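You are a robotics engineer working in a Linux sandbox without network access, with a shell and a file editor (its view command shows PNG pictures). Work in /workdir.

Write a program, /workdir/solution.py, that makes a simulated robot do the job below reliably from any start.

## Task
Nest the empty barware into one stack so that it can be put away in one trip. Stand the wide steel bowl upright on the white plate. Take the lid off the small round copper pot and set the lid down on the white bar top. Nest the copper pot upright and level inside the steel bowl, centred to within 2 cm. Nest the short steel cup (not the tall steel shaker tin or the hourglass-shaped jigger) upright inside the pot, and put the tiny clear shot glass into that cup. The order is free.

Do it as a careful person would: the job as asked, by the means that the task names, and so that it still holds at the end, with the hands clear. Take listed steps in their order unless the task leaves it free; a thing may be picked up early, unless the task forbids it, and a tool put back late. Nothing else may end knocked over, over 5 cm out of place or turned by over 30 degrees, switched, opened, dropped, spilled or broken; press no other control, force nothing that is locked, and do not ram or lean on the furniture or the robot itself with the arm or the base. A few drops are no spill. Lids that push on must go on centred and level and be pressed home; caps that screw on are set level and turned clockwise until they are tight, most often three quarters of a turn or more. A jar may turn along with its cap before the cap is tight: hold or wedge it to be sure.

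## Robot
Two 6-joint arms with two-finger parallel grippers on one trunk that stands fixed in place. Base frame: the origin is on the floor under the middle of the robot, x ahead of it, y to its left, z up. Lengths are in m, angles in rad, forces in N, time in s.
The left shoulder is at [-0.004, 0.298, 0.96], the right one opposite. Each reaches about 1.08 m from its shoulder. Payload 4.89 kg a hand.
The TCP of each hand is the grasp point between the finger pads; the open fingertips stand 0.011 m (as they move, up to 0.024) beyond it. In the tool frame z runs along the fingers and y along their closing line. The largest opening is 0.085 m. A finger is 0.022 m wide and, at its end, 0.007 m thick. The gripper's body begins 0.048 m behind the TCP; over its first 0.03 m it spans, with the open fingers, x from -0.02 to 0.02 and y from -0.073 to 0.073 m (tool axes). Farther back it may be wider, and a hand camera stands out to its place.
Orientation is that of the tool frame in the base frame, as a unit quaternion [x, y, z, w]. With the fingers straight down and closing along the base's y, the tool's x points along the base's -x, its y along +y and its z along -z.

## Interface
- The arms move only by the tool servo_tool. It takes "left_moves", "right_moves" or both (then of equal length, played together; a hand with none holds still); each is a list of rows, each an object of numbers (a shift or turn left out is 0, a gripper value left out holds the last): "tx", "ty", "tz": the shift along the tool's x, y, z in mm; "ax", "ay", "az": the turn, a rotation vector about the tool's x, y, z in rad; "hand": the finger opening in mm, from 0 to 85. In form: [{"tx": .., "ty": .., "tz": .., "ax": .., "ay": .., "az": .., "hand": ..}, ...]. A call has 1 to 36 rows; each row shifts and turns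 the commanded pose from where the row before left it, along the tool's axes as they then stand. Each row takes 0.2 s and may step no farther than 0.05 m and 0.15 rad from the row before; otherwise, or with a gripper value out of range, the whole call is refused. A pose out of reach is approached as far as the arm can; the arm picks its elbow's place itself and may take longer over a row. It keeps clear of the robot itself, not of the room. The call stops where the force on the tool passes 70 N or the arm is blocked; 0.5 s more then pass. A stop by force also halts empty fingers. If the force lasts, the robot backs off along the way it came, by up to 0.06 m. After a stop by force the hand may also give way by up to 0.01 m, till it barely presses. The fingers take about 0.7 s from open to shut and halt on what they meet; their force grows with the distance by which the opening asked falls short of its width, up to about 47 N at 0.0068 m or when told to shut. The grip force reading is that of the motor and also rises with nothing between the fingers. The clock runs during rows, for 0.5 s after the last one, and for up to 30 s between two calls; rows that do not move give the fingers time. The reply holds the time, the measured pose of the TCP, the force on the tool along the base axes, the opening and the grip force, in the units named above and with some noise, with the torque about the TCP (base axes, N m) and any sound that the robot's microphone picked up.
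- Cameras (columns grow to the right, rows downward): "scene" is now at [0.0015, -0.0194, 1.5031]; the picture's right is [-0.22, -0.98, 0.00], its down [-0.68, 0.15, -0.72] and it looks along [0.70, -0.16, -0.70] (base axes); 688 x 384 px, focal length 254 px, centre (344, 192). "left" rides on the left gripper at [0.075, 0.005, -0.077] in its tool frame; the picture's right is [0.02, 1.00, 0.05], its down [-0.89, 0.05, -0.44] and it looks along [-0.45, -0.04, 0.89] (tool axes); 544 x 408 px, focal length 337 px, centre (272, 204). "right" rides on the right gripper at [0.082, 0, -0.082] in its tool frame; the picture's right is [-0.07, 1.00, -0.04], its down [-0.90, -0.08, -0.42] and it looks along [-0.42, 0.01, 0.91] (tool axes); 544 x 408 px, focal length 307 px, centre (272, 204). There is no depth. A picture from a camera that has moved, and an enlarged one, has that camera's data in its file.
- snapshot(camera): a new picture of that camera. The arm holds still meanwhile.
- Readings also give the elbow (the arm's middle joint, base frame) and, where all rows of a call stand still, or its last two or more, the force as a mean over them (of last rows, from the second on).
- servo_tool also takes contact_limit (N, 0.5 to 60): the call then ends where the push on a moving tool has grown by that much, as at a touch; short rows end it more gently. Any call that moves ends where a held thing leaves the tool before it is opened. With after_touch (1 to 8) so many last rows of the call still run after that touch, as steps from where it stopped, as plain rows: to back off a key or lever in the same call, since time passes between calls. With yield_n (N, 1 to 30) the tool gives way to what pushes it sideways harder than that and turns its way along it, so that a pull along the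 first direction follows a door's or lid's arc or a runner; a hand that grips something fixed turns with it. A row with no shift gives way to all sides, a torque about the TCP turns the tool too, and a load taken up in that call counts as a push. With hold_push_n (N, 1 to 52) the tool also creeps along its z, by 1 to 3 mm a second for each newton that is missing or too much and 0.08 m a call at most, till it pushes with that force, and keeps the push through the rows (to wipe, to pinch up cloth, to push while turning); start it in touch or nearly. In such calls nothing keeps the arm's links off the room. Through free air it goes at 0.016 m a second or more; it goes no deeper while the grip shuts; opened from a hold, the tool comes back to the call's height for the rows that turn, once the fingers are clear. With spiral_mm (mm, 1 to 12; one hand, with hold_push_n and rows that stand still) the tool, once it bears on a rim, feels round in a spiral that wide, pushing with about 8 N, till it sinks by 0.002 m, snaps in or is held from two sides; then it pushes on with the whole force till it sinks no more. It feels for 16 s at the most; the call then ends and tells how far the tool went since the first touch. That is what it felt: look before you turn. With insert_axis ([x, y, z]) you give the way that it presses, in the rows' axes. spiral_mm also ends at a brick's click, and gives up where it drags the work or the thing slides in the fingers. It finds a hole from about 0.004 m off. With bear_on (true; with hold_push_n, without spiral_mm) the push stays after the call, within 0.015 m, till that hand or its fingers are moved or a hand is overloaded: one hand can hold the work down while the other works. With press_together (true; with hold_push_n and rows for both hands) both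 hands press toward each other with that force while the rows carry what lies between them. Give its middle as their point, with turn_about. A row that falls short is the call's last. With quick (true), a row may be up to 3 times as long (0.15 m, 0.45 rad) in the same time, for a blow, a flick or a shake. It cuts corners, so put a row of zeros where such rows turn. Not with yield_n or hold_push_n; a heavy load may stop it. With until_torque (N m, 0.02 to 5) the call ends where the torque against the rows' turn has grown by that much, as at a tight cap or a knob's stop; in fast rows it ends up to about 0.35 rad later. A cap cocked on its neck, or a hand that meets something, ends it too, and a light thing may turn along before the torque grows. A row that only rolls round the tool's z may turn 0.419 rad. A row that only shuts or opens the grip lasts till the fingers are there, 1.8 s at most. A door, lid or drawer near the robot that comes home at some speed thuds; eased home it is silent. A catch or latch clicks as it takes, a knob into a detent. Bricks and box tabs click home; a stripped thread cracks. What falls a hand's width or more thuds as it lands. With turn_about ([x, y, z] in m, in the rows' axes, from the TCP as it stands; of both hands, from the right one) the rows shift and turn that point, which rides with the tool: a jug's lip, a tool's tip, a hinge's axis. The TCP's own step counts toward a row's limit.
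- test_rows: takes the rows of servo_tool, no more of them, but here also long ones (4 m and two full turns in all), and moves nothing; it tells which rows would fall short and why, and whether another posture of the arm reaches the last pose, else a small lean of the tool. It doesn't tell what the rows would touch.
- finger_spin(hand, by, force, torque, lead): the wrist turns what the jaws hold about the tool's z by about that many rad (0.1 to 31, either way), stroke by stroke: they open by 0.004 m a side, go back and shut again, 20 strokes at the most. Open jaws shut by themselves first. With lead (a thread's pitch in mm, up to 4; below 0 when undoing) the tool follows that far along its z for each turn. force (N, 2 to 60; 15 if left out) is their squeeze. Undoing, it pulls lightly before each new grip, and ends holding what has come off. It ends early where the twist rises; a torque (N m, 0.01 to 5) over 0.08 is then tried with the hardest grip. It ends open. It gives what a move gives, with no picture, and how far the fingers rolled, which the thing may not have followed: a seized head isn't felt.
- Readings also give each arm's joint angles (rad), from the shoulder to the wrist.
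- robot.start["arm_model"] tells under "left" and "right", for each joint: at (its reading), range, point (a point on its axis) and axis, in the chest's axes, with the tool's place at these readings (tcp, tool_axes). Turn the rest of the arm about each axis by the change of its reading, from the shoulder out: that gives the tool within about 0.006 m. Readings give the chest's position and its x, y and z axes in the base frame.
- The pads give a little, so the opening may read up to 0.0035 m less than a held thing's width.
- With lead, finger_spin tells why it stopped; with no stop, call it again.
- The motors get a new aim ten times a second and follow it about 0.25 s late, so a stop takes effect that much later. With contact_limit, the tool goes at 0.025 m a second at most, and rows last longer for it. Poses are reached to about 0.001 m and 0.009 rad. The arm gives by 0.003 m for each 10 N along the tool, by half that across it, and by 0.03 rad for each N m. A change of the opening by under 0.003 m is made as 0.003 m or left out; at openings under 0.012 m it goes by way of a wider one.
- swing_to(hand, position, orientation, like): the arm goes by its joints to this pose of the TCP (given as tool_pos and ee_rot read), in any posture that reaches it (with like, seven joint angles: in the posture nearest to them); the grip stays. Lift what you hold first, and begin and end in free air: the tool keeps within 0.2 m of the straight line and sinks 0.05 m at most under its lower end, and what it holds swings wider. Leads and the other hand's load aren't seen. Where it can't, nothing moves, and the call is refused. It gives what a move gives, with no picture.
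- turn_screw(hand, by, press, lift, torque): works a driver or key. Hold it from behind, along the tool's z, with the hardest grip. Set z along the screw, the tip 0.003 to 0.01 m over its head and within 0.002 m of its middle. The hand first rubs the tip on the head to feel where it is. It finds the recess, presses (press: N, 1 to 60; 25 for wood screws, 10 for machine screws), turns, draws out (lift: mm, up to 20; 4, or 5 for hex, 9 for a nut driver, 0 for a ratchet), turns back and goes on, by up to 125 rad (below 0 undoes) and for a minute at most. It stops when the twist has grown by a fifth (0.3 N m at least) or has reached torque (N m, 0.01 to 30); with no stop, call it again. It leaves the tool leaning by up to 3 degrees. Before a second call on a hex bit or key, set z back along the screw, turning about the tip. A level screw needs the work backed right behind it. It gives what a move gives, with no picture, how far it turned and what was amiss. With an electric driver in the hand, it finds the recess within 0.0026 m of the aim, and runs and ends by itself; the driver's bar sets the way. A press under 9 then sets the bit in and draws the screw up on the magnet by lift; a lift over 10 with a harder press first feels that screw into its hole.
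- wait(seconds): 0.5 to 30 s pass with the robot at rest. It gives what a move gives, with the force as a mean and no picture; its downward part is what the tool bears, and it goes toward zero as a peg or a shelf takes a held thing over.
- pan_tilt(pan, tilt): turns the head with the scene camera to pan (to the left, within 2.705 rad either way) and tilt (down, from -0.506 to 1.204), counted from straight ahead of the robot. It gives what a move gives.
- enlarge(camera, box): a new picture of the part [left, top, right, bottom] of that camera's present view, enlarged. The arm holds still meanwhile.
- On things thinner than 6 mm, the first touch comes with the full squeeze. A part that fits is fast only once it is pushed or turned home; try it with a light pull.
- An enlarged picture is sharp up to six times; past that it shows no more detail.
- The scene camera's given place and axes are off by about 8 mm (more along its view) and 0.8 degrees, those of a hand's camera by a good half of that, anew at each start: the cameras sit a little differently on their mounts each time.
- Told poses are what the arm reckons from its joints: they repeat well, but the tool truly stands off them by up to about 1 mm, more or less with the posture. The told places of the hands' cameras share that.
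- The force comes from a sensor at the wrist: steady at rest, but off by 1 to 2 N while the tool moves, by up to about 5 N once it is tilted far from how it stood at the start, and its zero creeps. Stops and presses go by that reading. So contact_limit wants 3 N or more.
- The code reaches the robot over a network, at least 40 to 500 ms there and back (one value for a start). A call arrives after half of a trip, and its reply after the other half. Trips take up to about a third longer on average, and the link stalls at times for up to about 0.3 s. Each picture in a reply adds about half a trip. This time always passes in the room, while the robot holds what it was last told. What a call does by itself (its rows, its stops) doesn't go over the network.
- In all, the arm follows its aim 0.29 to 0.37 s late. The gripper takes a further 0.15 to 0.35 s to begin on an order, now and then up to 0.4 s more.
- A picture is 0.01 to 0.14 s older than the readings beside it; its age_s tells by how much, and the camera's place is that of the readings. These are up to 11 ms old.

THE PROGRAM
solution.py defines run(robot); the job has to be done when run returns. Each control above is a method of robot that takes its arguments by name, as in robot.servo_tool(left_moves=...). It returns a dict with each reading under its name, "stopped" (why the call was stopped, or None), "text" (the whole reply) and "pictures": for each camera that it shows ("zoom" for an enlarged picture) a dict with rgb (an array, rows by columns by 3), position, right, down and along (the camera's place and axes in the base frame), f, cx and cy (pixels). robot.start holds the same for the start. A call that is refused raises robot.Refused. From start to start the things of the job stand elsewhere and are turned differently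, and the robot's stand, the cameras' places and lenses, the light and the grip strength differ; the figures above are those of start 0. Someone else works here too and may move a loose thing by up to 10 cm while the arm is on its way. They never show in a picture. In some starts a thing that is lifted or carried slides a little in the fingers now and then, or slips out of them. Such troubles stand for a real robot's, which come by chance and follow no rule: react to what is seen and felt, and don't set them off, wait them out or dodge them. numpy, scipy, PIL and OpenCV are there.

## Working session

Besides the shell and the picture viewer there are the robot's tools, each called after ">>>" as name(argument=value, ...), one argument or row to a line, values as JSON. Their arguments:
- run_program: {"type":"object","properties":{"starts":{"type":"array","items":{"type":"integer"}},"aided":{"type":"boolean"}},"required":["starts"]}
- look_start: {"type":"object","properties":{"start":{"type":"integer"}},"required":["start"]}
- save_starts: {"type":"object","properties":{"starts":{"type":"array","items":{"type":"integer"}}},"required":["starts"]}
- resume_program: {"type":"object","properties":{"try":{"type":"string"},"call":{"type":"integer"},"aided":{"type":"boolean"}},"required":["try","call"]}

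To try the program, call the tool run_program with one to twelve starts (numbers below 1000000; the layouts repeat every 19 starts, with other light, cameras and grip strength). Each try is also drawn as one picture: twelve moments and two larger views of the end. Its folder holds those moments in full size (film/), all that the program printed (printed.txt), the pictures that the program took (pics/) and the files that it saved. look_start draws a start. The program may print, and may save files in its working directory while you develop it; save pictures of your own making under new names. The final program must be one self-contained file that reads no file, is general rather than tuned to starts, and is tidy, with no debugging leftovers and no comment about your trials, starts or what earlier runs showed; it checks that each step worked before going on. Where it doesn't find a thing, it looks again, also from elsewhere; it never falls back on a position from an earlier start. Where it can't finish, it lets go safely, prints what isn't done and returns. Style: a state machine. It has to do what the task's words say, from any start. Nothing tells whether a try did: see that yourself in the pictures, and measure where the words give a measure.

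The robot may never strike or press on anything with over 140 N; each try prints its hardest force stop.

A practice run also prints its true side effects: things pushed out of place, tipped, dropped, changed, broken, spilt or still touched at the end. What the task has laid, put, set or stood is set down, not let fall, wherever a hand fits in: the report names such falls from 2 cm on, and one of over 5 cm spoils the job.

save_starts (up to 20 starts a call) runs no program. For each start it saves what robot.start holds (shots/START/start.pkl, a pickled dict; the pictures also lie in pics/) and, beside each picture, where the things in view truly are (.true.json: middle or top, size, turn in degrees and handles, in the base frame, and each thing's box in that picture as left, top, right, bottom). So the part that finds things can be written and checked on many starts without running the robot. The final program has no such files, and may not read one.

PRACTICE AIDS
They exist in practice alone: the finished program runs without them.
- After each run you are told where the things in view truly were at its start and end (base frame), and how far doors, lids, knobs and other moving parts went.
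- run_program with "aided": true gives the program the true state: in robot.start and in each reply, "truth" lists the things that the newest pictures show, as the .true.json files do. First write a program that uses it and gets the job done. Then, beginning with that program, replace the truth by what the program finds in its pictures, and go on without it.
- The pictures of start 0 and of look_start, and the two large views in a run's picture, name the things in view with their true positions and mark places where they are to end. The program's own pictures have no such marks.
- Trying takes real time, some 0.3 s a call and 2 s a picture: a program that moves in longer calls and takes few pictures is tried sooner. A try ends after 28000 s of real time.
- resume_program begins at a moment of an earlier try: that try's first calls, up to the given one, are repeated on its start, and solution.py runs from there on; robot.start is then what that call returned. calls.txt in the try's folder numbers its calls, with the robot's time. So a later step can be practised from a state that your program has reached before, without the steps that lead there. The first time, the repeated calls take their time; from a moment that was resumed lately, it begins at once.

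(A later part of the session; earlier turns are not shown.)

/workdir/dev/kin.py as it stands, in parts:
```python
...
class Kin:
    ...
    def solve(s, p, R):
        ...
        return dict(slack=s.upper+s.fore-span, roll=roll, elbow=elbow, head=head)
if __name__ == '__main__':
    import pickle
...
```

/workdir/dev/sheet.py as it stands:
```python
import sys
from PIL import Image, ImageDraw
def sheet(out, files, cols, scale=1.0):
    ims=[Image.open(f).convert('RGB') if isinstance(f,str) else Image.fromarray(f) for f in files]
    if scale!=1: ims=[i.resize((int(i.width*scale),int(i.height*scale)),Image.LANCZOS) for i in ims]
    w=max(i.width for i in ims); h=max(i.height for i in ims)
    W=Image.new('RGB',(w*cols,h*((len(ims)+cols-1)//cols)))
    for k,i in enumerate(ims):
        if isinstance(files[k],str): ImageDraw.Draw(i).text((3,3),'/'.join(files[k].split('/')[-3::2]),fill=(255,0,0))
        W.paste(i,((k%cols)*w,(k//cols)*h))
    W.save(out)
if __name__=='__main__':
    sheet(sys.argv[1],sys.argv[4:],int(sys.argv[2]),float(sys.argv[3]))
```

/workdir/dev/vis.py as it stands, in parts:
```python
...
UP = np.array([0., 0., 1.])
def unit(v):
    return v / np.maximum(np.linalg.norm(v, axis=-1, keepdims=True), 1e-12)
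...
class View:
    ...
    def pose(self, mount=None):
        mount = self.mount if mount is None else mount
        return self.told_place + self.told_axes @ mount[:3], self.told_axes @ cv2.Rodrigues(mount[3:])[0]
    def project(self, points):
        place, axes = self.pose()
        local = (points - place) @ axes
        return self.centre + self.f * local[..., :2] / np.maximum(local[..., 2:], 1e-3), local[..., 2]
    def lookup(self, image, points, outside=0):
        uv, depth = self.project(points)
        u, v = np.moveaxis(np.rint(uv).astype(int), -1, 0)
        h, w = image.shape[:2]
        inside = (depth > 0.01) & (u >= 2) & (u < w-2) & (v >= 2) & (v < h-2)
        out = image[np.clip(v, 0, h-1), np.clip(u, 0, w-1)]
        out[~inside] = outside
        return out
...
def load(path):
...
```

View /workdir/pics/a.png

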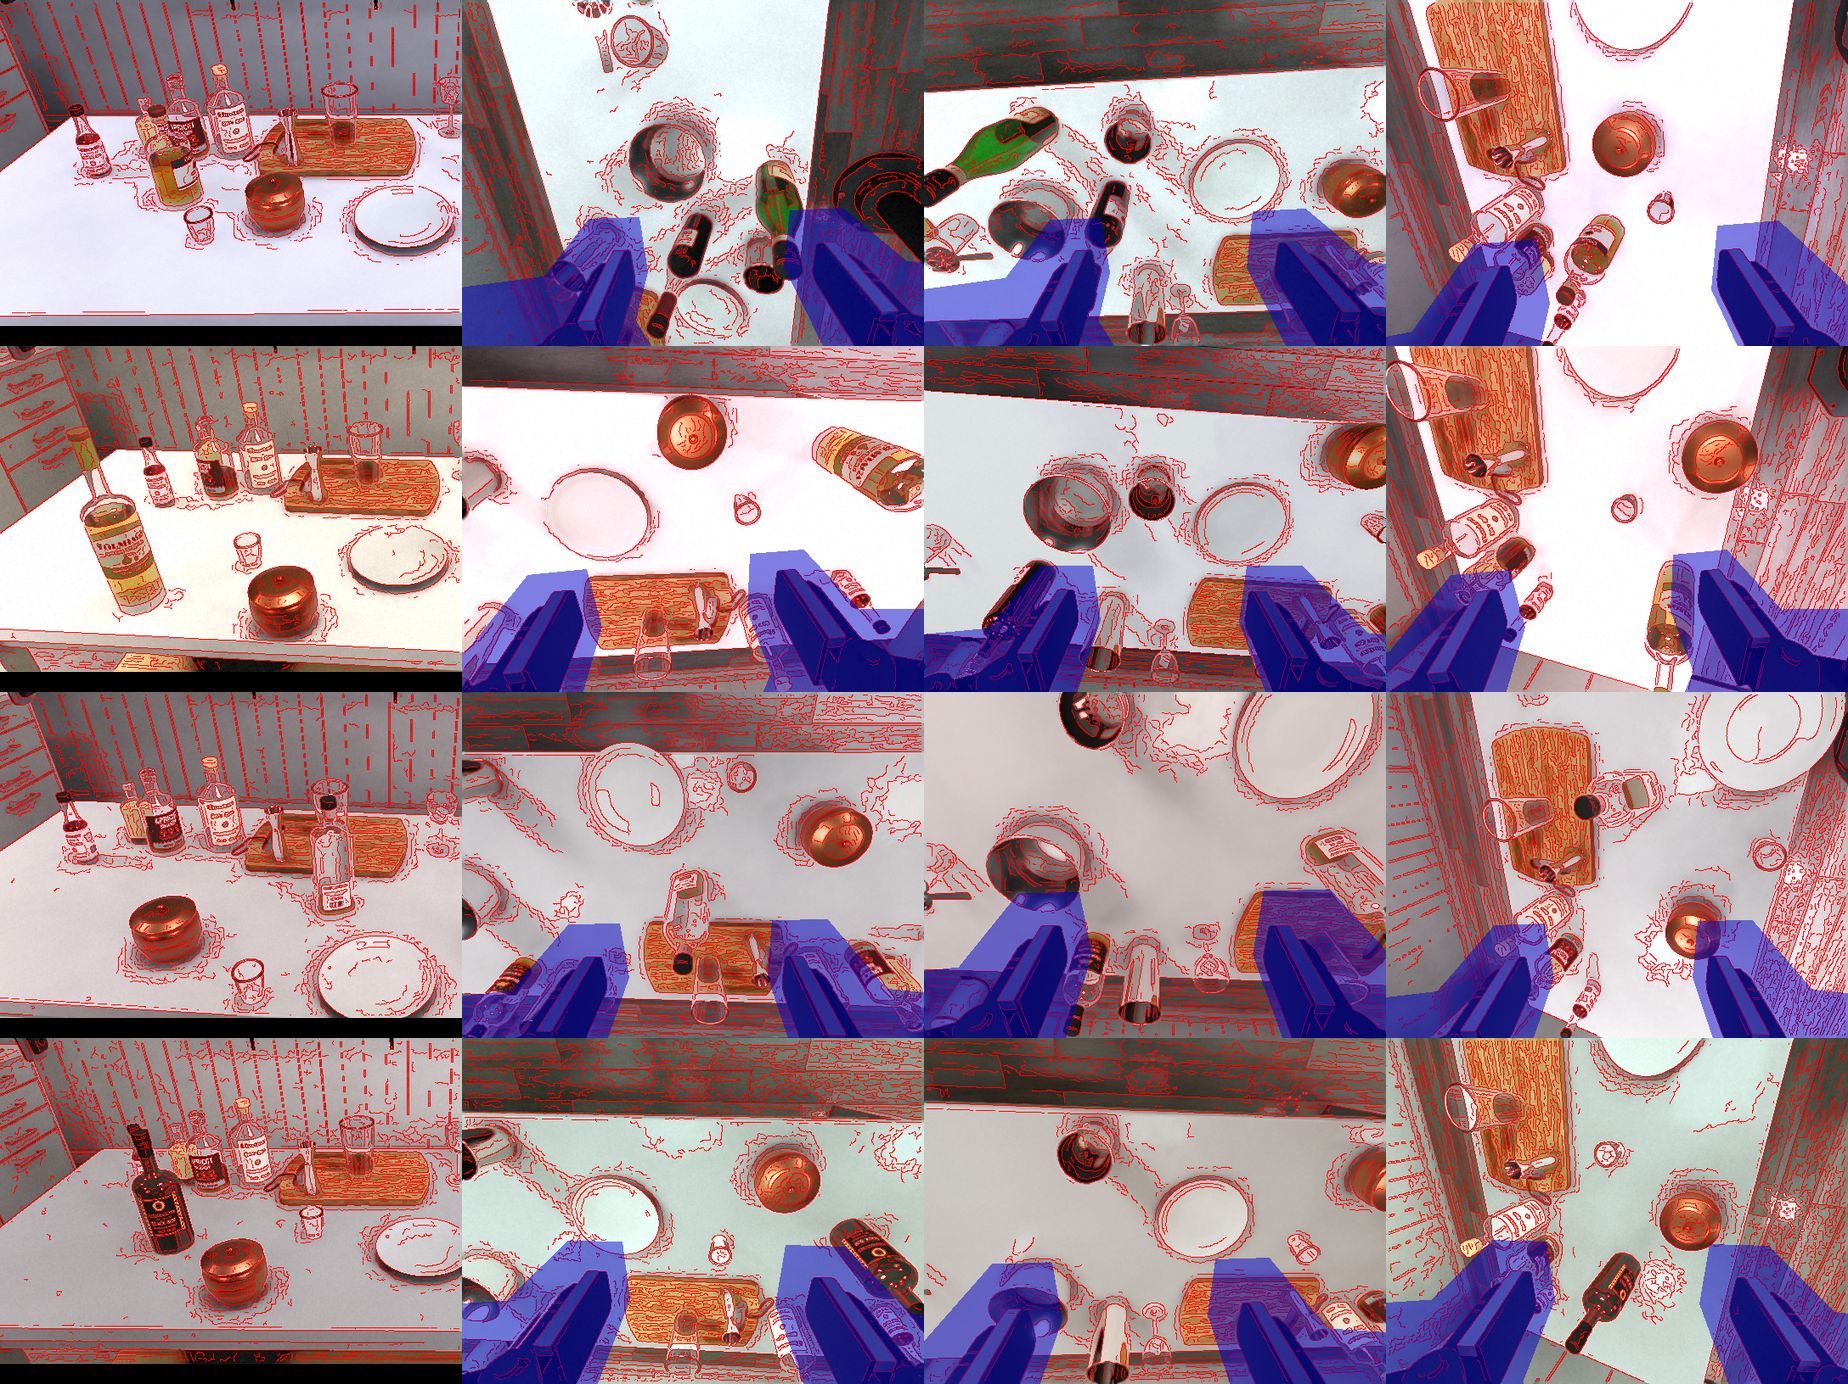

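```bash
cd /workdir/dev && cat > ring.py <<'EOF'
from vis import *
from dataclasses import dataclass, field
BINS = 48
@dataclass
class Ring:
    centre: np.ndarray
    radius: float
    frame: np.ndarray = field(default_factory=lambda: np.eye(3))
    def points(self, count=BINS, scale=1.0, drop=0.0):
        a = (np.arange(count) + 0.5) * 2*np.pi/count
        return self.centre + np.c_[scale*self.radius*np.cos(a), scale*self.radius*np.sin(a), np.full(count, -drop)] @ self.frame.T
    def moved(self, d):
        return Ring(self.centre + d[:3], self.radius + d[3], self.frame)

def offsets(view, ring, index, mount=None):
    place, axes = view.pose(mount)
    turn = axes.T @ ring.frame
    rays, origin = view.rays[index] @ turn, (place - ring.centre) @ ring.frame
    hits = origin - rays * (origin[2] / np.minimum(rays[:, 2:], -1e-3))
    out = unit(hits)
    across = unit(np.cross(rays, np.cross(UP, out)))
    gap = ((hits - ring.radius*out) * across).sum(1)
    return gap, hits, across, view.normals[index] @ turn

def nearby(view, centre, reach):
    place, axes = view.pose()
    to = (centre - place) @ axes; d = np.linalg.norm(to)
    return np.nonzero(view.rays @ to > np.sqrt(max(d*d - reach*reach, 0)))[0]

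def pixel(view, point):
    return np.linalg.norm(point - view.told_place) / view.f

def trace(view, ring, band):
    index = nearby(view, ring.centre, ring.radius + 2*band)
    gap, hits, across, normals = offsets(view, ring, index)
    weight = view.strength[index] * np.clip(1 - (gap/band)**2, 0, 1)**2 * np.clip(1 - (1 - (across*normals).sum(1)**2)/0.1, 0, 1)
    keep = weight > 0.01
    sector = (np.arctan2(hits[keep, 1], hits[keep, 0]) % (2*np.pi) * BINS/(2*np.pi)).astype(int) % BINS
    return index[keep], weight[keep], sector

def support(view, ring):
    band = 0.0022 + 1.2*pixel(view, ring.centre)
    _, weight, sector = trace(view, ring, band)
    best = np.zeros(BINS); np.maximum.at(best, sector, weight)
    seen = view.lookup(view.clear, ring.points()) > 0
    return np.minimum(best/0.55, 1)[seen].sum() / max(seen.sum(), 0.6*BINS)

def adjust(rings, sightings, bands, prior, mounts=()):
    """rings: dict; sightings: (view, key)"""
    rings = dict(rings); keys = list(rings)
    n = 4*len(keys); total = np.zeros(n + 6*len(mounts))
    sigma = np.r_[np.tile(prior, len(keys)), np.concatenate([[]] + [s for _, s in mounts])]
    for j, (m, _) in enumerate(mounts): total[n+6*j:n+6*j+6] = m
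    for extra in bands:
        A = np.diag(1/sigma**2); b = total/sigma**2
        for view, key, *own in sightings:
            ring = rings[key]
            size = pixel(view, ring.centre)
            index, weight, sector = trace(view, own[0] if own else ring, 0.0022 + 1.2*size + extra)
            if len(index) < 5: continue
            weight = weight / (np.bincount(sector, weight, BINS)[sector] + 0.3) / (0.0015 + size)**2
            gap, hits, across, _ = offsets(view, ring, index)
            J = -np.c_[across @ ring.frame.T, (unit(hits)*across).sum(1)]
            cols = list(range(4*keys.index(key), 4*keys.index(key)+4))
            for j, (m, _) in enumerate(mounts):
                if m is view.mount:
                    place, axes = view.pose()
                    side = across @ ring.frame.T @ axes
                    arm = (hits @ ring.frame.T + ring.centre - place) @ axes
                    J = np.c_[J, side, np.cross(arm, side)]; cols += range(n+6*j, n+6*j+6)
            if own: weight = weight / (1 + np.average(gap**2, weights=weight)/(0.002 + 0*extra)**2)**0.5
            A[np.ix_(cols, cols)] += J.T @ (J*weight[:, None]); b[cols] += J.T @ (gap*weight)
        step = -np.linalg.solve(A, b); total += step
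        for i, k in enumerate(keys): rings[k] = rings[k].moved(step[4*i:4*i+4])
        for j, (m, _) in enumerate(mounts): m[:] = total[n+6*j:n+6*j+6]
    return rings

def search(view, guess, span, most=4):
    r = guess.radius
    index = nearby(view, guess.centre, span + 1.2*r) if span < 0.3 else np.arange(len(view.rays))
    _, hits, _, normals = offsets(view, guess, index)
    cell = 0.001 + 0.025*r; n = int(span/cell)
    way = unit(normals[:, :2])
    dist = np.linalg.norm(hits + guess.centre - view.told_place, axis=1)
    weight = view.strength[index]**2 * dist
    votes = np.zeros((2*n+1)**2)
    for s in (-1.04, -0.96, 0.96, 1.04):
        ij = np.rint((hits[:, :2] + s*r*way)/cell).astype(int)
        ok = (np.abs(ij) <= n).all(1)
        votes += np.bincount((ij[ok]+n) @ [2*n+1, 1], weight[ok], len(votes))
    votes = votes.reshape(2*n+1, -1).astype(np.float32)
    votes = cv2.GaussianBlur(votes, (0, 0), 1.6) - cv2.GaussianBlur(votes, (0, 0), 5)
    i, j = np.nonzero((votes == cv2.dilate(votes, np.ones((5, 5)))) & (votes > 0))
    found = []
    for k in np.argsort(-votes[i, j])[:most]:
        ring = guess.moved(np.array([(i[k]-n)*cell, (j[k]-n)*cell, 0, 0]))
        ring = adjust({0: ring}, [(view, 0)], r*np.array([0.1, 0.06, 0.03, 0, 0]), [0.02, 0.02, 1e-5, 0.1*r])[0]
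        if abs(ring.radius/r - 1) < 0.12: found.append((support(view, ring), ring))
    return sorted(found, key=lambda f: -f[0])

KINDS = dict(plate=(0.099, 0.019, 'side plate'), bowl=(0.0825, 0.089, 'steel ice bowl'), lid=(0.054, 0.071, 'copper lid'), cup=(0.040, 0.107, 'steel julep cup'), glass=(0.0235, 0.059, 'shot glass'))
if __name__ == '__main__':
    import glob, time, sys
    np.set_printoptions(precision=1, suppress=True, linewidth=200)
    for s in range(12):
        V, M, T = load(f'../runs/006_start{s}/survey.pkl'); t0 = time.time()
        zt = T['white bar top']['top'][2]
        rings, sight = {}, []; line = ''
        for k, (r, h, name) in KINDS.items():
            hits = [(sc, ring, v) for v in V for sc, ring in search(v, Ring(np.array([0.85, 0, 0.9+h]), r), 0.75, 6) if sc > 0.45]
            clusters = []
            while hits:
                def members(seed):
                    best = {}
                    for sc, ring, v in hits:
                        if np.linalg.norm(ring.centre - seed.centre) < (0.04 if v.camera == 'scene' else 0.018) and sc > best.get(id(v), (0,))[0]: best[id(v)] = (sc, ring, v)
                    return list(best.values())
                group = max((members(h_[1]) for h_ in hits), key=lambda g: sum(x[0]-0.4 for x in g))
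                c = np.median([g[1].centre for g in group], 0)
                clusters.append((sum(x[0]-0.4 for x in group), c, group))
                hits = [x for x in hits if np.linalg.norm(x[1].centre - c) > 0.04 and not any(x[1] is g[1] for g in group)]
            tc = np.array(T[name]['centre'][:2])
            good = [c for c in clusters if np.linalg.norm(c[1][:2]-tc) < 0.02][0]
            bad = [c for c in clusters if c is not good]
            line += f' | {k} {good[0]:.1f}({len(good[2])}) vs {bad[0][0] if bad else 0:.1f}'
            rings[k] = Ring(good[1], r); sight += [(v, k, ring) for sc, ring, v in good[2] if sc > 0.55]
        t1 = time.time()
        mounts = [(M['scene'], [.008, .008, .012, .014, .014, .014]), (M['left'], [.004]*3+[.008]*3), (M['right'], [.004]*3+[.008]*3)]
        rings = adjust(rings, sight, [0]*6, [.05, .05, .05, .02], mounts)
        sight = [(v, k) for v in V for k in rings if support(v, rings[k]) > 0.4]
        rings = adjust(rings, sight, [0.001, 0, 0, 0, 0], [.05, .05, .05, .02], mounts)
        print(s, line, f'{t1-t0:.1f}s {time.time()-t1:.1f}s')
        print('   ', *[np.r_[rings[k].centre - [*T[n]['centre'][:2], zt], rings[k].radius]*1000 for k, (r, h, n) in KINDS.items()])
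EOF
python3 ring.py
```

```text
0  | plate 5.6(10) vs 0.7 | bowl 3.3(6) vs 1.2 | lid 3.6(8) vs 0.6 | cup 2.4(4) vs 0.9 | glass 4.2(8) vs 1.1 1.8s 0.1s
    [18.2  4.  32.7 94.9] [ 0.  -1.7 86.9 83. ] [ 8.5 -1.5 67.6 55. ] [-12.8  26.8 146.7  34.8] [-2.  -2.5 62.1 22.4]
1  | plate 4.1(10) vs 0.8 | bowl 2.9(5) vs 0.9 | lid 2.9(7) vs 0.8 | cup 4.3(8) vs 1.5 | glass 2.7(5) vs 0.6 1.7s 0.1s
    [-0.9  0.2 19.  99.8] [-1.4 -0.8 77.9 86.6] [ 0.8  1.5 76.2 53.9] [ -0.6  -0.  106.3  38.9] [-0.7  0.6 62.  24.2]
2  | plate 4.9(9) vs 1.5 | bowl 3.5(7) vs 1.2 | lid 2.8(6) vs 0.6 | cup 2.4(4) vs 1.1 | glass 2.3(4) vs 0.6 1.7s 0.1s
    [ 4.1  3.8 25.7 99.4] [-1.1  2.3 92.1 83. ] [ 2.7  0.5 83.6 52.7] [  2.8   0.5 104.   39.8] [ 1.4 -0.2 68.8 22.4]
3  | plate 4.4(8) vs 0.8 | bowl 4.5(8) vs 1.2 | lid 2.6(6) vs 0.6 | cup 4.0(7) vs 0.9 | glass 2.8(5) vs 0.3 1.7s 0.1s
    [ 0.4  1.7 16.9 99.5] [-23.1  27.2 110.   77.6] [ 1.1  1.  74.3 53.9] [ -0.1   0.5 104.   39. ] [ 1.4  1.2 60.2 24.3]
4  | plate 4.4(10) vs 0.8 | bowl 1.2(2) vs 1.2 | lid 2.5(5) vs 0.7 | cup 2.4(5) vs 0.8 | glass 3.1(6) vs 0.6 1.6s 0.1s
    [-1.2 -1.4 30.5 99.9] [ -8.6   2.7 114.2  80. ] [-0.9 -1.4 84.3 54. ] [ -1.7  -0.9 114.2  38.6] [-3.9 -0.5 70.2 22. ]
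5  | plate 4.5(11) vs 0.7 | bowl 3.8(7) vs 1.1 | lid 3.7(9) vs 0.6 | cup 3.4(6) vs 1.1 | glass 3.3(7) vs 1.6 1.8s 0.2s
    [  0.   -2.2  18.7 101.1] [-2.1 -0.1 91.1 83.1] [ 2.1 -1.1 71.  54.7] [ -0.8  -6.9 108.3  39.8] [ -3.1 -10.2  64.8  23.9]
6  | plate 3.9(9) vs 1.1 | bowl 3.3(6) vs 1.0 | lid 2.5(5) vs 1.1 | cup 2.3(4) vs 1.1 | glass 2.8(6) vs 0.6 1.8s 0.1s
    [  0.5   3.7  17.1 101.4] [-1.2  0.5 91.9 82.8] [-0.4 -2.8 78.7 54.3] [  0.1   0.7 107.4  39.7] [-0.7  7.8 53.3 22.2]
7  | plate 5.3(10) vs 0.9 | bowl 2.9(5) vs 1.6 | lid 3.1(6) vs 0.9 | cup 2.7(5) vs 2.3 | glass 3.7(7) vs 0.3 1.7s 0.1s
    [-6.2  0.6 27.3 99.9] [ -6.6   2.1 101.8  80.5] [-1.7  3.2 85.5 55.3] [ -3.8   0.3 114.7  39. ] [ -3.6  -1.7 124.   18.4]
8  | plate 5.1(11) vs 0.6 | bowl 2.8(6) vs 1.1 | lid 3.0(7) vs 0.8 | cup 2.7(5) vs 1.7 | glass 3.3(6) vs 0.4 1.7s 0.1s
    [  0.5   2.   31.  103.9] [-3.4  1.2 95.6 83.4] [ 2.7  4.5 76.9 52.8] [-11.8 -11.1 117.2  40.2] [-3.1 -1.4 70.1 19.1]
9  | plate 5.0(11) vs 0.9 | bowl 3.9(7) vs 1.0 | lid 2.8(6) vs 0.6 | cup 2.7(5) vs 1.8 | glass 4.5(8) vs 0.6 1.6s 0.2s
    [ 0.4 -0.6 17.3 99.2] [-0.2 -0.1 89.3 83.4] [-0.2  0.1 75.8 54.3] [  0.2  -0.  105.   40. ] [ 0.6 -0.5 58.1 23.8]
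10  | plate 4.3(10) vs 0.9 | bowl 3.5(6) vs 1.4 | lid 3.8(8) vs 0.6 | cup 3.1(6) vs 1.4 | glass 2.3(4) vs 0.5 1.7s 0.1s
    [  1.3   3.1  30.3 100.5] [ 0.8  1.1 91.6 82.6] [-6.7  3.6 86.4 53.7] [ -5.1  -6.3 136.7  36.6] [-1.4 -4.2 86.9 22.6]
11  | plate 5.0(12) vs 0.6 | bowl 2.9(5) vs 1.3 | lid 3.3(7) vs 0.6 | cup 2.9(5) vs 1.4 | glass 2.7(6) vs 1.1 1.7s 0.1s
    [  2.8 -30.9  32.5  96.5] [ 1.7  0.2 88.5 82.6] [-3.1  0.5 73.3 56.8] [  2.9  -4.1 106.   38.7] [ 4.7 -4.  47.6 23. ]
```

```bash
cd /workdir/dev && cat > t1.py <<'EOF'
from ring import *
from sheet import sheet
import sys
np.set_printoptions(precision=1, suppress=True, linewidth=200)
s=int(sys.argv[1])
V, M, T = load(f'../runs/006_start{s}/survey.pkl')
zt = T['white bar top']['top'][2]
ims=[]
col=dict(plate=(0,0,255),bowl=(255,0,0),lid=(0,255,255),cup=(0,200,0),glass=(255,0,255))
for v in V:
    im=v.rgb.copy(); line=v.camera[:1]
    for k,(r,h,name) in KINDS.items():
        for sc,ring in search(v, Ring(np.array([0.85, 0, zt+h]), r), 0.75, 6):
            if sc<0.45: continue
            uv=v.project(ring.points())[0]
            for p in uv: cv2.circle(im,tuple(np.rint(p).astype(int)),1,col[k],-1)
            cv2.putText(im,f'{sc:.2f}',tuple(uv[0].astype(int)),0,0.45,col[k],1)
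            d=ring.centre-[*T[name]['centre'][:2],zt]
            if np.linalg.norm(d[:2])<0.04: line+=f' {k} {sc:.2f} {np.r_[d[:2],ring.radius]*1000}'
    print(line); ims.append(im[:,:544] if v is V[1] else im[:,-544:])
sheet('../pics/a.png',ims,4,0.85)
EOF
python3 t1.py 4
```

```text
s plate 1.00 [ -0.2 -12.4  99.7] plate 0.63 [-26.2 -11.6  98.2] lid 0.97 [ 2.4 -9.1 54.2] glass 0.85 [ -3.6 -11.2  22.5]
s plate 0.98 [ -0.5 -11.8  99.3] plate 0.65 [-26.3 -12.3  98.7] bowl 1.00 [ 10.4 -15.9  84.4] cup 0.96 [  3.8 -13.3  40.2]
l plate 0.95 [ 5.5 -3.1 99.3] lid 0.91 [11.2  0.9 55.5] lid 0.52 [-33.3  18.2  55.1] glass 0.87 [10.3 -0.8 21.4]
r plate 1.00 [ 10.1   8.7 102.2] bowl 0.94 [19.5 -0.2 85.1] cup 0.96 [ 6.4  3.9 40. ] glass 0.71 [13.2 17.8 21.8] glass 0.69 [13.4 17.5 21.7]
l plate 0.94 [  5.6 -18.4 102.2] plate 0.54 [  1.5   3.  102. ] lid 0.77 [  3.3 -11.1  56.4] glass 0.96 [  6.7 -13.1  22.1]
r plate 1.00 [ -0.3  13.2 102.1] plate 0.65 [ -5.1  -0.9 105.5] bowl 0.96 [ 7.   6.2 86.2] cup 0.98 [-3.1 10.3 39. ]
l plate 0.97 [  5.7  -0.6 101.1] lid 0.95 [ 7.1  7.5 55.7] lid 0.71 [-2.4 -1.4 53.5] lid 0.54 [-15.3  -5.   57.1] cup 0.56 [ 2.1 -4.4 40.5] glass 0.99 [ 7.6  3.  22. ]
r plate 1.00 [  7.3   4.4 102.3] lid 0.51 [ 8.1 17.7 53.9] cup 0.97 [ 2.5 -1.7 40.5] glass 0.95 [ 9.  13.1 22.7]
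l plate 0.59 [ -3.   -1.1 100.3] lid 0.92 [-3.9  6.  55.5] glass 0.92 [-2.9  2.  23.2]
r plate 0.94 [  1.5   0.3 102.2] bowl 0.93 [  9.5 -12.3  85.1] cup 0.98 [-3.3 -4.4 40.8] cup 0.52 [11.  21.4 39.3]
l glass 0.88 [-6.1 -4.8 23.1]
r plate 0.49 [ -5.9   2.3 101.1] bowl 0.99 [-2.2 -5.5 84.5] bowl 0.50 [-23.2  30.6  75.4]
```

View /workdir/pics/a.png

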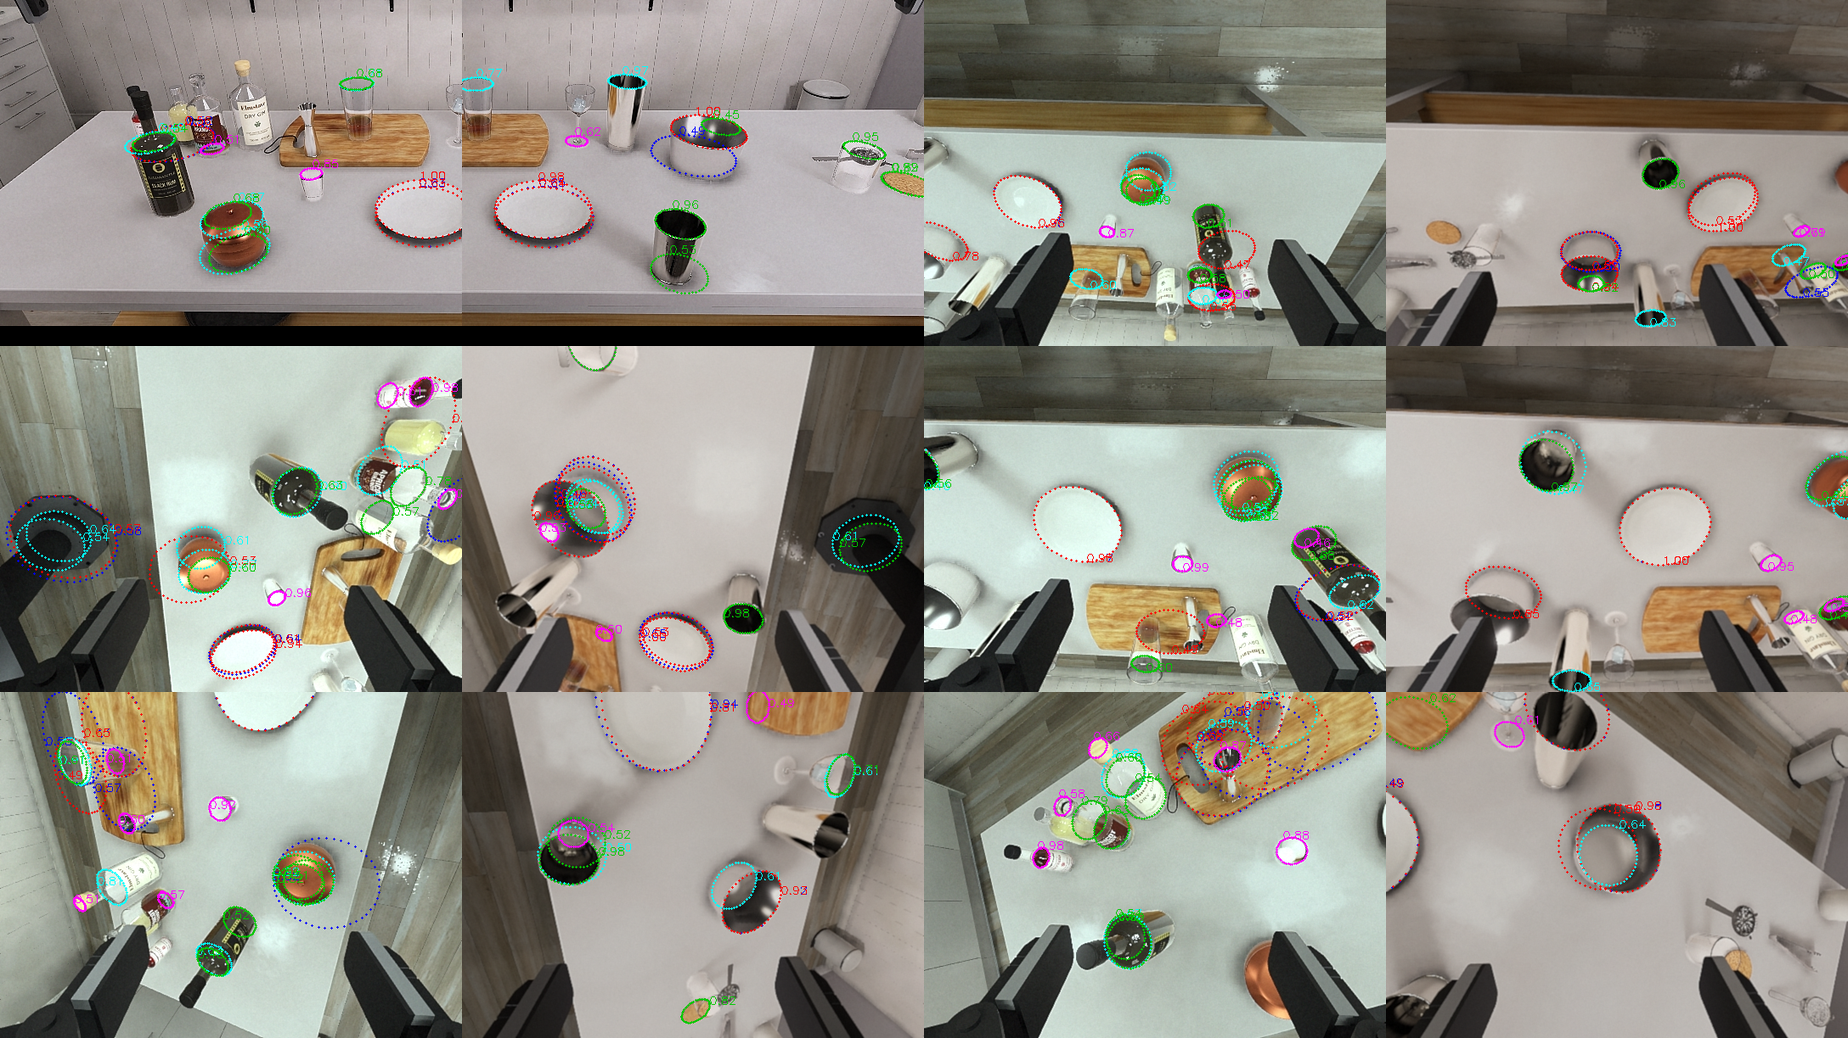

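```bash
cd /workdir/dev && cat > cal.py <<'EOF'
from ring import *
def white_of(view):
    px = view.smooth[view.clear > 0][::7]
    return np.median(px[px.sum(1) >= np.percentile(px.sum(1), 75)], 0)
def looks(view, ring):
    pts = np.concatenate([ring.points(n, s) for n, s in ((8, 0.3), (16, 0.6), (24, 0.8))])
    pts = pts[view.lookup(view.clear, pts) > 0]
    if not len(pts): return np.zeros(4)
    c = view.lookup(view.smooth, pts) / view.white
    warm = (c[:, 0] - c[:, 1]) / (c.sum(1) + 0.15)
    tint = np.ptp(c, axis=1) / (c.sum(1) + 0.4)
    return np.array([(warm > 0.09).mean(), (tint > 0.12).mean(), (c.mean(1) < 0.45).mean(), (c.mean(1) < 0.68).mean()])
def fits(k, l):
    copper, tinted, dark, dim = l
    return dict(plate=tinted < .3 and dark < .25, bowl=tinted < .3 and dim > .2, lid=copper > .5, cup=tinted < .3 and dark > .2, glass=tinted < .5 and dark < .4)[k]
def cluster(hits, tol):
    out = []
    while hits:
        def members(seed):
            best = {}
            for sc, ring, v in hits:
                if np.linalg.norm(ring.centre - seed.centre) < tol*(1.6 if v.camera == 'scene' else 1) and sc > best.get(id(v), (0,))[0]: best[id(v)] = (sc, ring, v)
            return list(best.values())
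        worth = lambda g: sum(x[0]-0.55 for x in g)
        group = max((members(h_[1]) for h_ in hits), key=worth)
        c = np.median([g[1].centre for g in group], 0)
        out.append((worth(group), c, group))
        hits = [x for x in hits if np.linalg.norm(x[1].centre - c) > tol and not any(x[1] is g[1] for g in group)]
    return out
SIG = dict(scene=[.008, .008, .014, .014, .014, .014], left=[.004, .004, .008]+[.008]*3, right=[.004, .004, .008]+[.008]*3)
def coarse(rings, sight, M):
    keys = list(rings); cams = list(M)
    ki = np.array([keys.index(k) for v, k, r in sight]); ci = np.array([cams.index(v.camera) for v, k, r in sight])
    P = np.array([v.told_place for v, k, r in sight]); A = np.array([v.told_axes for v, k, r in sight])
    seen = np.array([(r.centre - v.pose()[0]) @ v.pose()[1] for v, k, r in sight])
    size = np.array([r.radius for v, k, r in sight]) / np.linalg.norm(seen, axis=1)
    sig = np.concatenate([SIG[c] for c in cams])
    def res(x, scale):
        m, g = (x[:18]*sig).reshape(3, 6)[ci], x[18:].reshape(-1, 4)[ki]/100
        local = Rot.from_rotvec(-m[:, 3:]).apply(np.einsum('ni,nij->nj', g[:, :3]-P, A) - m[:, :3])
        d = np.linalg.norm(local, axis=1)
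        e = np.c_[local - unit(seen)*d[:, None], size*d - g[:, 3]] / 0.0012
        n2 = (e**2).sum(1, keepdims=True)/scale**2 + 1e-9
        return np.r_[(e*np.sqrt(np.log1p(n2)/n2)).ravel(), x[:18]]
    x = np.r_[np.zeros(18), np.ravel([np.r_[rings[k].centre, rings[k].radius] for k in keys])*100]
    for scale in (8, 2): x = least_squares(res, x, args=(scale,), max_nfev=30).x
    for c, m in zip(cams, (x[:18]*sig).reshape(3, 6)): M[c][:] = m
    return {k: Ring(g[:3], g[3]) for k, g in zip(keys, x[18:].reshape(-1, 4)/100)}
def solve(V, M, T=None):
    for v in V: v.white = white_of(v)
    rings, sight = {}, []; line = ''
    for k, (r, h, name) in KINDS.items():
        hits = [(sc, ring, v) for v in V for sc, ring in search(v, Ring(np.array([0.85, 0, 0.9+h]), r), 0.75, 6) if sc > 0.68]
        n0 = len([1 for x in hits if x[0] > .85 and np.linalg.norm(x[1].centre[:2]-T[name]['centre'][:2]) < 0.03 and not fits(k, looks(x[2], x[1]))])
        hits = [x for x in hits if fits(k, looks(x[2], x[1]))]
        cl = cluster(hits, 0.035)
        line += f' | {k} {cl[0][0]:.1f}({len(cl[0][2])},-{n0}) vs {cl[1][0] if len(cl) > 1 else 0:.1f}'
        rings[k] = Ring(cl[0][1], r); sight += [(v, k, ring) for sc, ring, v in cl[0][2]]
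    r1 = rings = coarse(rings, sight, M)
    sight = [(v, k) for v in V for k in rings if support(v, rings[k]) > 0.5]
    rings = adjust(rings, sight, [0, 0, 0, 0, 0], [.05, .05, .05, .02], [(M[c], SIG[c]) for c in M])
    return r1, rings, line
if __name__ == '__main__':
    import time
    np.set_printoptions(precision=1, suppress=True, linewidth=200)
    E = [[], []]
    for s in range(12):
        V, M, T = load(f'../runs/006_start{s}/survey.pkl'); t0 = time.time()
        zt = T['white bar top']['top'][2]
        r1, rings, line = solve(V, M, T)
        for e, rr in zip(E, (r1, rings)): e.append([np.r_[rr[k].centre - [*T[n]['centre'][:2], zt], rr[k].radius]*1000 for k, (r, h, n) in KINDS.items()])
        print(s, line, f'{time.time()-t0:.1f}s', M['left']*1000)
    for e in E: print('mean', *np.mean(e, 0)); print('std', *np.std(e, 0)); print('max', *np.abs(e-np.mean(e, 0)).max(0))
EOF
python3 cal.py
```

```text
0  | plate 4.0(9,-0) vs 0.4 | bowl 2.4(6,-0) vs 0.2 | lid 2.4(7,-0) vs 0.0 | cup 1.8(4,-0) vs 0.3 | glass 3.0(8,-0) vs 0.2 2.1s [ 5.5  0.9 -2.3 -6.   4.2  6.3]
1  | plate 2.6(8,-0) vs 0.4 | bowl 2.1(5,-0) vs 0.3 | lid 1.8(6,-0) vs 0.0 | cup 3.1(8,-0) vs 0.5 | glass 1.9(5,-0) vs 0.0 1.9s [ 1.6 -1.5  2.8  4.8 -4.4 -0.7]
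2  | plate 3.5(9,-0) vs 0.2 | bowl 2.6(6,-0) vs 0.3 | lid 1.8(5,-0) vs 0.0 | cup 1.8(4,-0) vs 0.4 | glass 1.7(4,-0) vs 0.2 1.9s [ 3.2 -5.4  0.2  0.1 -6.6 -3.3]
3  | plate 4.1(10,-0) vs 0.0 | bowl 3.3(8,-0) vs 0.3 | lid 1.7(6,-0) vs 0.0 | cup 3.0(7,-0) vs 0.3 | glass 2.1(5,-0) vs 0.0 1.9s [-1.  -1.9  4.9 -3.7  1.3  4.6]
4  | plate 3.7(9,-0) vs 0.2 | bowl 2.1(5,-0) vs 0.0 | lid 1.8(5,-0) vs 0.0 | cup 2.1(5,-0) vs 0.0 | glass 2.8(8,-0) vs 0.2 1.9s [-0.7 -1.3  6.5  5.5 -4.7 -2.2]
5  | plate 2.7(8,-0) vs 0.0 | bowl 2.6(6,-0) vs 0.0 | lid 2.3(7,-0) vs 0.0 | cup 2.5(6,-0) vs 0.4 | glass 2.3(6,-0) vs 0.2 1.9s [ 2.8  0.5 -0.1 -6.8 -4.4 -0.8]
6  | plate 3.1(9,-0) vs 0.4 | bowl 3.1(8,-0) vs 0.0 | lid 1.7(5,-0) vs 0.3 | cup 1.7(4,-0) vs 0.4 | glass 2.5(7,-0) vs 0.3 2.1s [ 2.5 -2.9  1.7  2.1 10.8  0. ]
7  | plate 4.2(10,-0) vs 0.0 | bowl 2.5(6,-0) vs 0.2 | lid 2.2(6,-0) vs 0.4 | cup 1.9(5,-1) vs 0.2 | glass 2.7(7,-0) vs 0.0 2.0s [ 1.4 -1.3  9.2 -6.4  1.  -6.8]
8  | plate 3.3(10,-0) vs 0.0 | bowl 1.9(6,-0) vs 0.4 | lid 2.0(7,-0) vs 0.4 | cup 1.9(5,-0) vs 0.9 | glass 2.4(6,-0) vs 0.2 1.9s [ 5.1 -1.2 -3.5 -3.2 -0.7 -9.7]
9  | plate 3.4(10,-0) vs 0.0 | bowl 2.9(7,-0) vs 0.3 | lid 1.8(5,-0) vs 0.0 | cup 1.9(5,-0) vs 0.3 | glass 3.3(8,-0) vs 0.3 1.9s [ 0.6 -1.1  8.6  0.9 -3.6  8. ]
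10  | plate 3.0(8,-0) vs 0.4 | bowl 2.6(6,-0) vs 0.2 | lid 2.6(8,-0) vs 0.0 | cup 2.1(5,-0) vs 0.3 | glass 1.7(4,-0) vs 0.2 1.9s [ 2.1 -0.2  4.4 -2.9  2.6 -3.6]
11  | plate 3.4(11,-0) vs 0.0 | bowl 2.4(6,-0) vs 0.2 | lid 2.4(6,-0) vs 0.0 | cup 2.6(6,-0) vs 0.4 | glass 1.8(5,-0) vs 0.2 1.9s [ -0.    5.1   5.8  -2.5 -10.9  -4.5]
mean [ 0.3  0.1 19.1 99.7] [ 0.1  0.1 90.4 83.2] [ 0.4  0.4 76.9 54. ] [  0.1   0.  106.4  39.6] [-0.1  0.3 61.  23.5]
std [1.  0.8 1.5 0.2] [0.8 0.8 1.7 0.4] [0.8 1.  1.6 0.2] [0.5 0.7 1.4 0.3] [0.9 0.7 1.4 0.6]
max [1.7 1.4 2.9 0.5] [1.8 1.5 4.5 0.7] [2.1 2.  3.2 0.3] [1.  1.7 3.7 0.5] [1.7 1.7 2.7 1.7]
mean [ 0.5  0.1 18.6 99.6] [ 0.1  0.  90.3 83. ] [ 0.5  0.5 76.4 54. ] [  0.2  -0.1 106.3  39.7] [ 0.   0.4 60.9 23.7]
std [0.6 0.7 1.  0.2] [0.6 0.7 1.2 0.4] [0.8 1.  1.2 0.1] [0.4 0.6 1.  0.2] [0.7 0.7 1.1 0.8]
max [1.2 1.4 2.  0.4] [1.7 1.8 1.9 0.6] [2.1 2.1 2.7 0.2] [1.  1.6 1.8 0.4] [1.1 1.4 2.2 2.1]
```

```bash
cd /workdir/dev && cat > hull.py <<'EOF'
from cal import *
from sheet import sheet
import sys
def disc(r): return cv2.getStructuringElement(cv2.MORPH_ELLIPSE, (2*r+1, 2*r+1))
def bare_mask(v):
    c = v.smooth / v.white
    grey = c.mean(-1).astype(np.float32)
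    tint = np.ptp(c, axis=-1) / (c.sum(-1) + 0.4)
    detail = np.abs(grey - cv2.medianBlur(np.clip(grey*180, 0, 255).astype(np.uint8), 11)/180)
    busy = (v.slope > 0.03*v.white.mean()) | (detail > 0.045) | (tint > 0.055) | (grey < 0.5)
    busy = cv2.morphologyEx(busy.astype(np.uint8), cv2.MORPH_OPEN, np.ones((2, 2), np.uint8))
    busy = cv2.morphologyEx(busy, cv2.MORPH_CLOSE, disc(8))
    n, lab, st, _ = cv2.connectedComponentsWithStats(1-busy, connectivity=4)
    small = st[:, cv2.CC_STAT_AREA] < 4000
    return ((busy == 0) & ~small[lab]).astype(np.uint8)
X, Y = np.arange(0.35, 1.4, 0.01), np.arange(-0.9, 0.9, 0.01)
Z = np.r_[0.002, np.arange(0.01, 0.40, 0.01)]
def heights(V, zt):
    G = np.stack(np.meshgrid(X, Y, Z+zt, indexing='ij'), -1).astype(np.float32)
    free = np.zeros(G.shape[:3], np.uint8); seen = free.copy()
    for v in V:
        v.bare = bare_mask(v)
        code = v.lookup(v.clear*(1+v.bare), G)
        free += code == 2; seen += code > 0
    top = (free[..., 0] >= 0.6*seen[..., 0]) & (seen[..., 0] >= 1)
    top = cv2.morphologyEx(top.astype(np.uint8), cv2.MORPH_OPEN, disc(2))
    table = cv2.fillConvexPoly(np.zeros_like(top), cv2.convexHull(cv2.findNonZero(top)), 1) > 0
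    solid = (free <= 0.19*seen) & table[..., None]
    held = solid[..., 0]; H = np.where(held, 0.01, 0.)
    for k in range(1, len(Z)):
        held = solid[..., k] & (H >= Z[k]-0.025) & (H > 0)
        H[held] = Z[k] + 0.01
    return H, table
if __name__ == '__main__':
    ims = []; masks = []
    for s in range(12):
        V, M, T = load(f'../runs/006_start{s}/survey.pkl')
        zt = T['white bar top']['top'][2]
        solve(V, M, T)
        H, table = heights(V, zt)
        im = cv2.applyColorMap(np.clip(H/0.38*255, 0, 255).astype(np.uint8), cv2.COLORMAP_TURBO)[..., ::-1].copy(); im[H == 0] = 255; im[~table] = 128
        im = cv2.resize(im[::-1, ::-1], None, fx=3, fy=3, interpolation=cv2.INTER_NEAREST)
        line = ''
        for n, t in T.items():
            if 'centre' in t and not n.endswith(('cap', 'stopper', 'cube')):
                c = t['centre']; p = (int((Y[-1]-c[1])*300+1.5), int((X[-1]-c[0])*300+1.5))
                cv2.circle(im, p, int(t['size'][0]*150), (0, 0, 0), 1)
                m = np.hypot(X[:, None]-c[0], Y-c[1]) < t['size'][0]/2
                if m.any(): line += f" {n[:6]} {(t['foot_top_z'][1]-zt)*100:.0f}/{H[m].max()*100:.0f}"
        print(s, line); ims.append(im)
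        if s in (0, 2, 9):
            for i in (0, 4, 6, 9):
                a = V[i].rgb.copy(); a[V[i].bare > 0] = a[V[i].bare > 0]//2+np.uint8([0, 100, 0]); masks.append(a[:, -544:])
    sheet('../pics/a.png', ims, 3); sheet('../pics/b.png', masks, 4, 0.7)
EOF
python3 hull.py
```

```text
0  steel  9/19 side p 2/3 copper 10/21 copper 7/21 steel  11/22 shot g 6/10 orange 25/30 walnut 31/33 aged r 23/29 stemme 15/1
1  steel  9/12 side p 2/3 copper 10/15 copper 7/15 steel  11/16 shot g 6/10 coffee 23/31 banana 28/32 steel  14/16 steel  18/3
2  steel  9/15 side p 2/2 copper 10/14 copper 7/14 steel  11/21 shot g 6/10 rocks  9/0 orange 25/13 steel  14/19 honey  21/25 mixing 16/24
3  steel  9/12 side p 2/3 copper 10/17 copper 7/17 steel  11/4 shot g 6/0 mint a 29/31 steel  15/19
4  steel  9/14 side p 2/3 copper 10/14 copper 7/14 steel  11/17 shot g 6/9 black  25/28 steel  14/24
5  steel  9/18 side p 2/3 copper 10/35 copper 7/35 steel  11/13 shot g 6/10 dry ve 26/29 steel  13/22 steel  18/20 dry gi 21/40
6  steel  9/19 side p 2/0 copper 10/21 copper 7/21 steel  11/19 shot g 6/0 gold r 28/40 rocks  9/1 gold t 20/24 steel  14/22
7  steel  9/18 side p 2/3 copper 10/16 copper 7/16 steel  11/20 shot g 6/10 rested 32/40 steel  14/16 mixing 17/23
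8  steel  9/20 side p 2/2 copper 10/22 copper 7/22 steel  11/17 shot g 6/12 mint a 29/37 gold t 20/40 blackc 30/33
9  steel  9/29 side p 2/3 copper 10/14 copper 7/14 steel  11/17 shot g 6/0 aprico 19/23 honey  21/25 steel  13/17
10  steel  9/17 side p 2/3 copper 10/20 copper 7/20 steel  11/17 shot g 6/8 coffee 23/26 steel  15/17
11  steel  9/17 side p 2/2 copper 10/18 copper 7/18 steel  11/17 shot g 6/8 rested 32/39 liquor 28/30 steel  18/2
```

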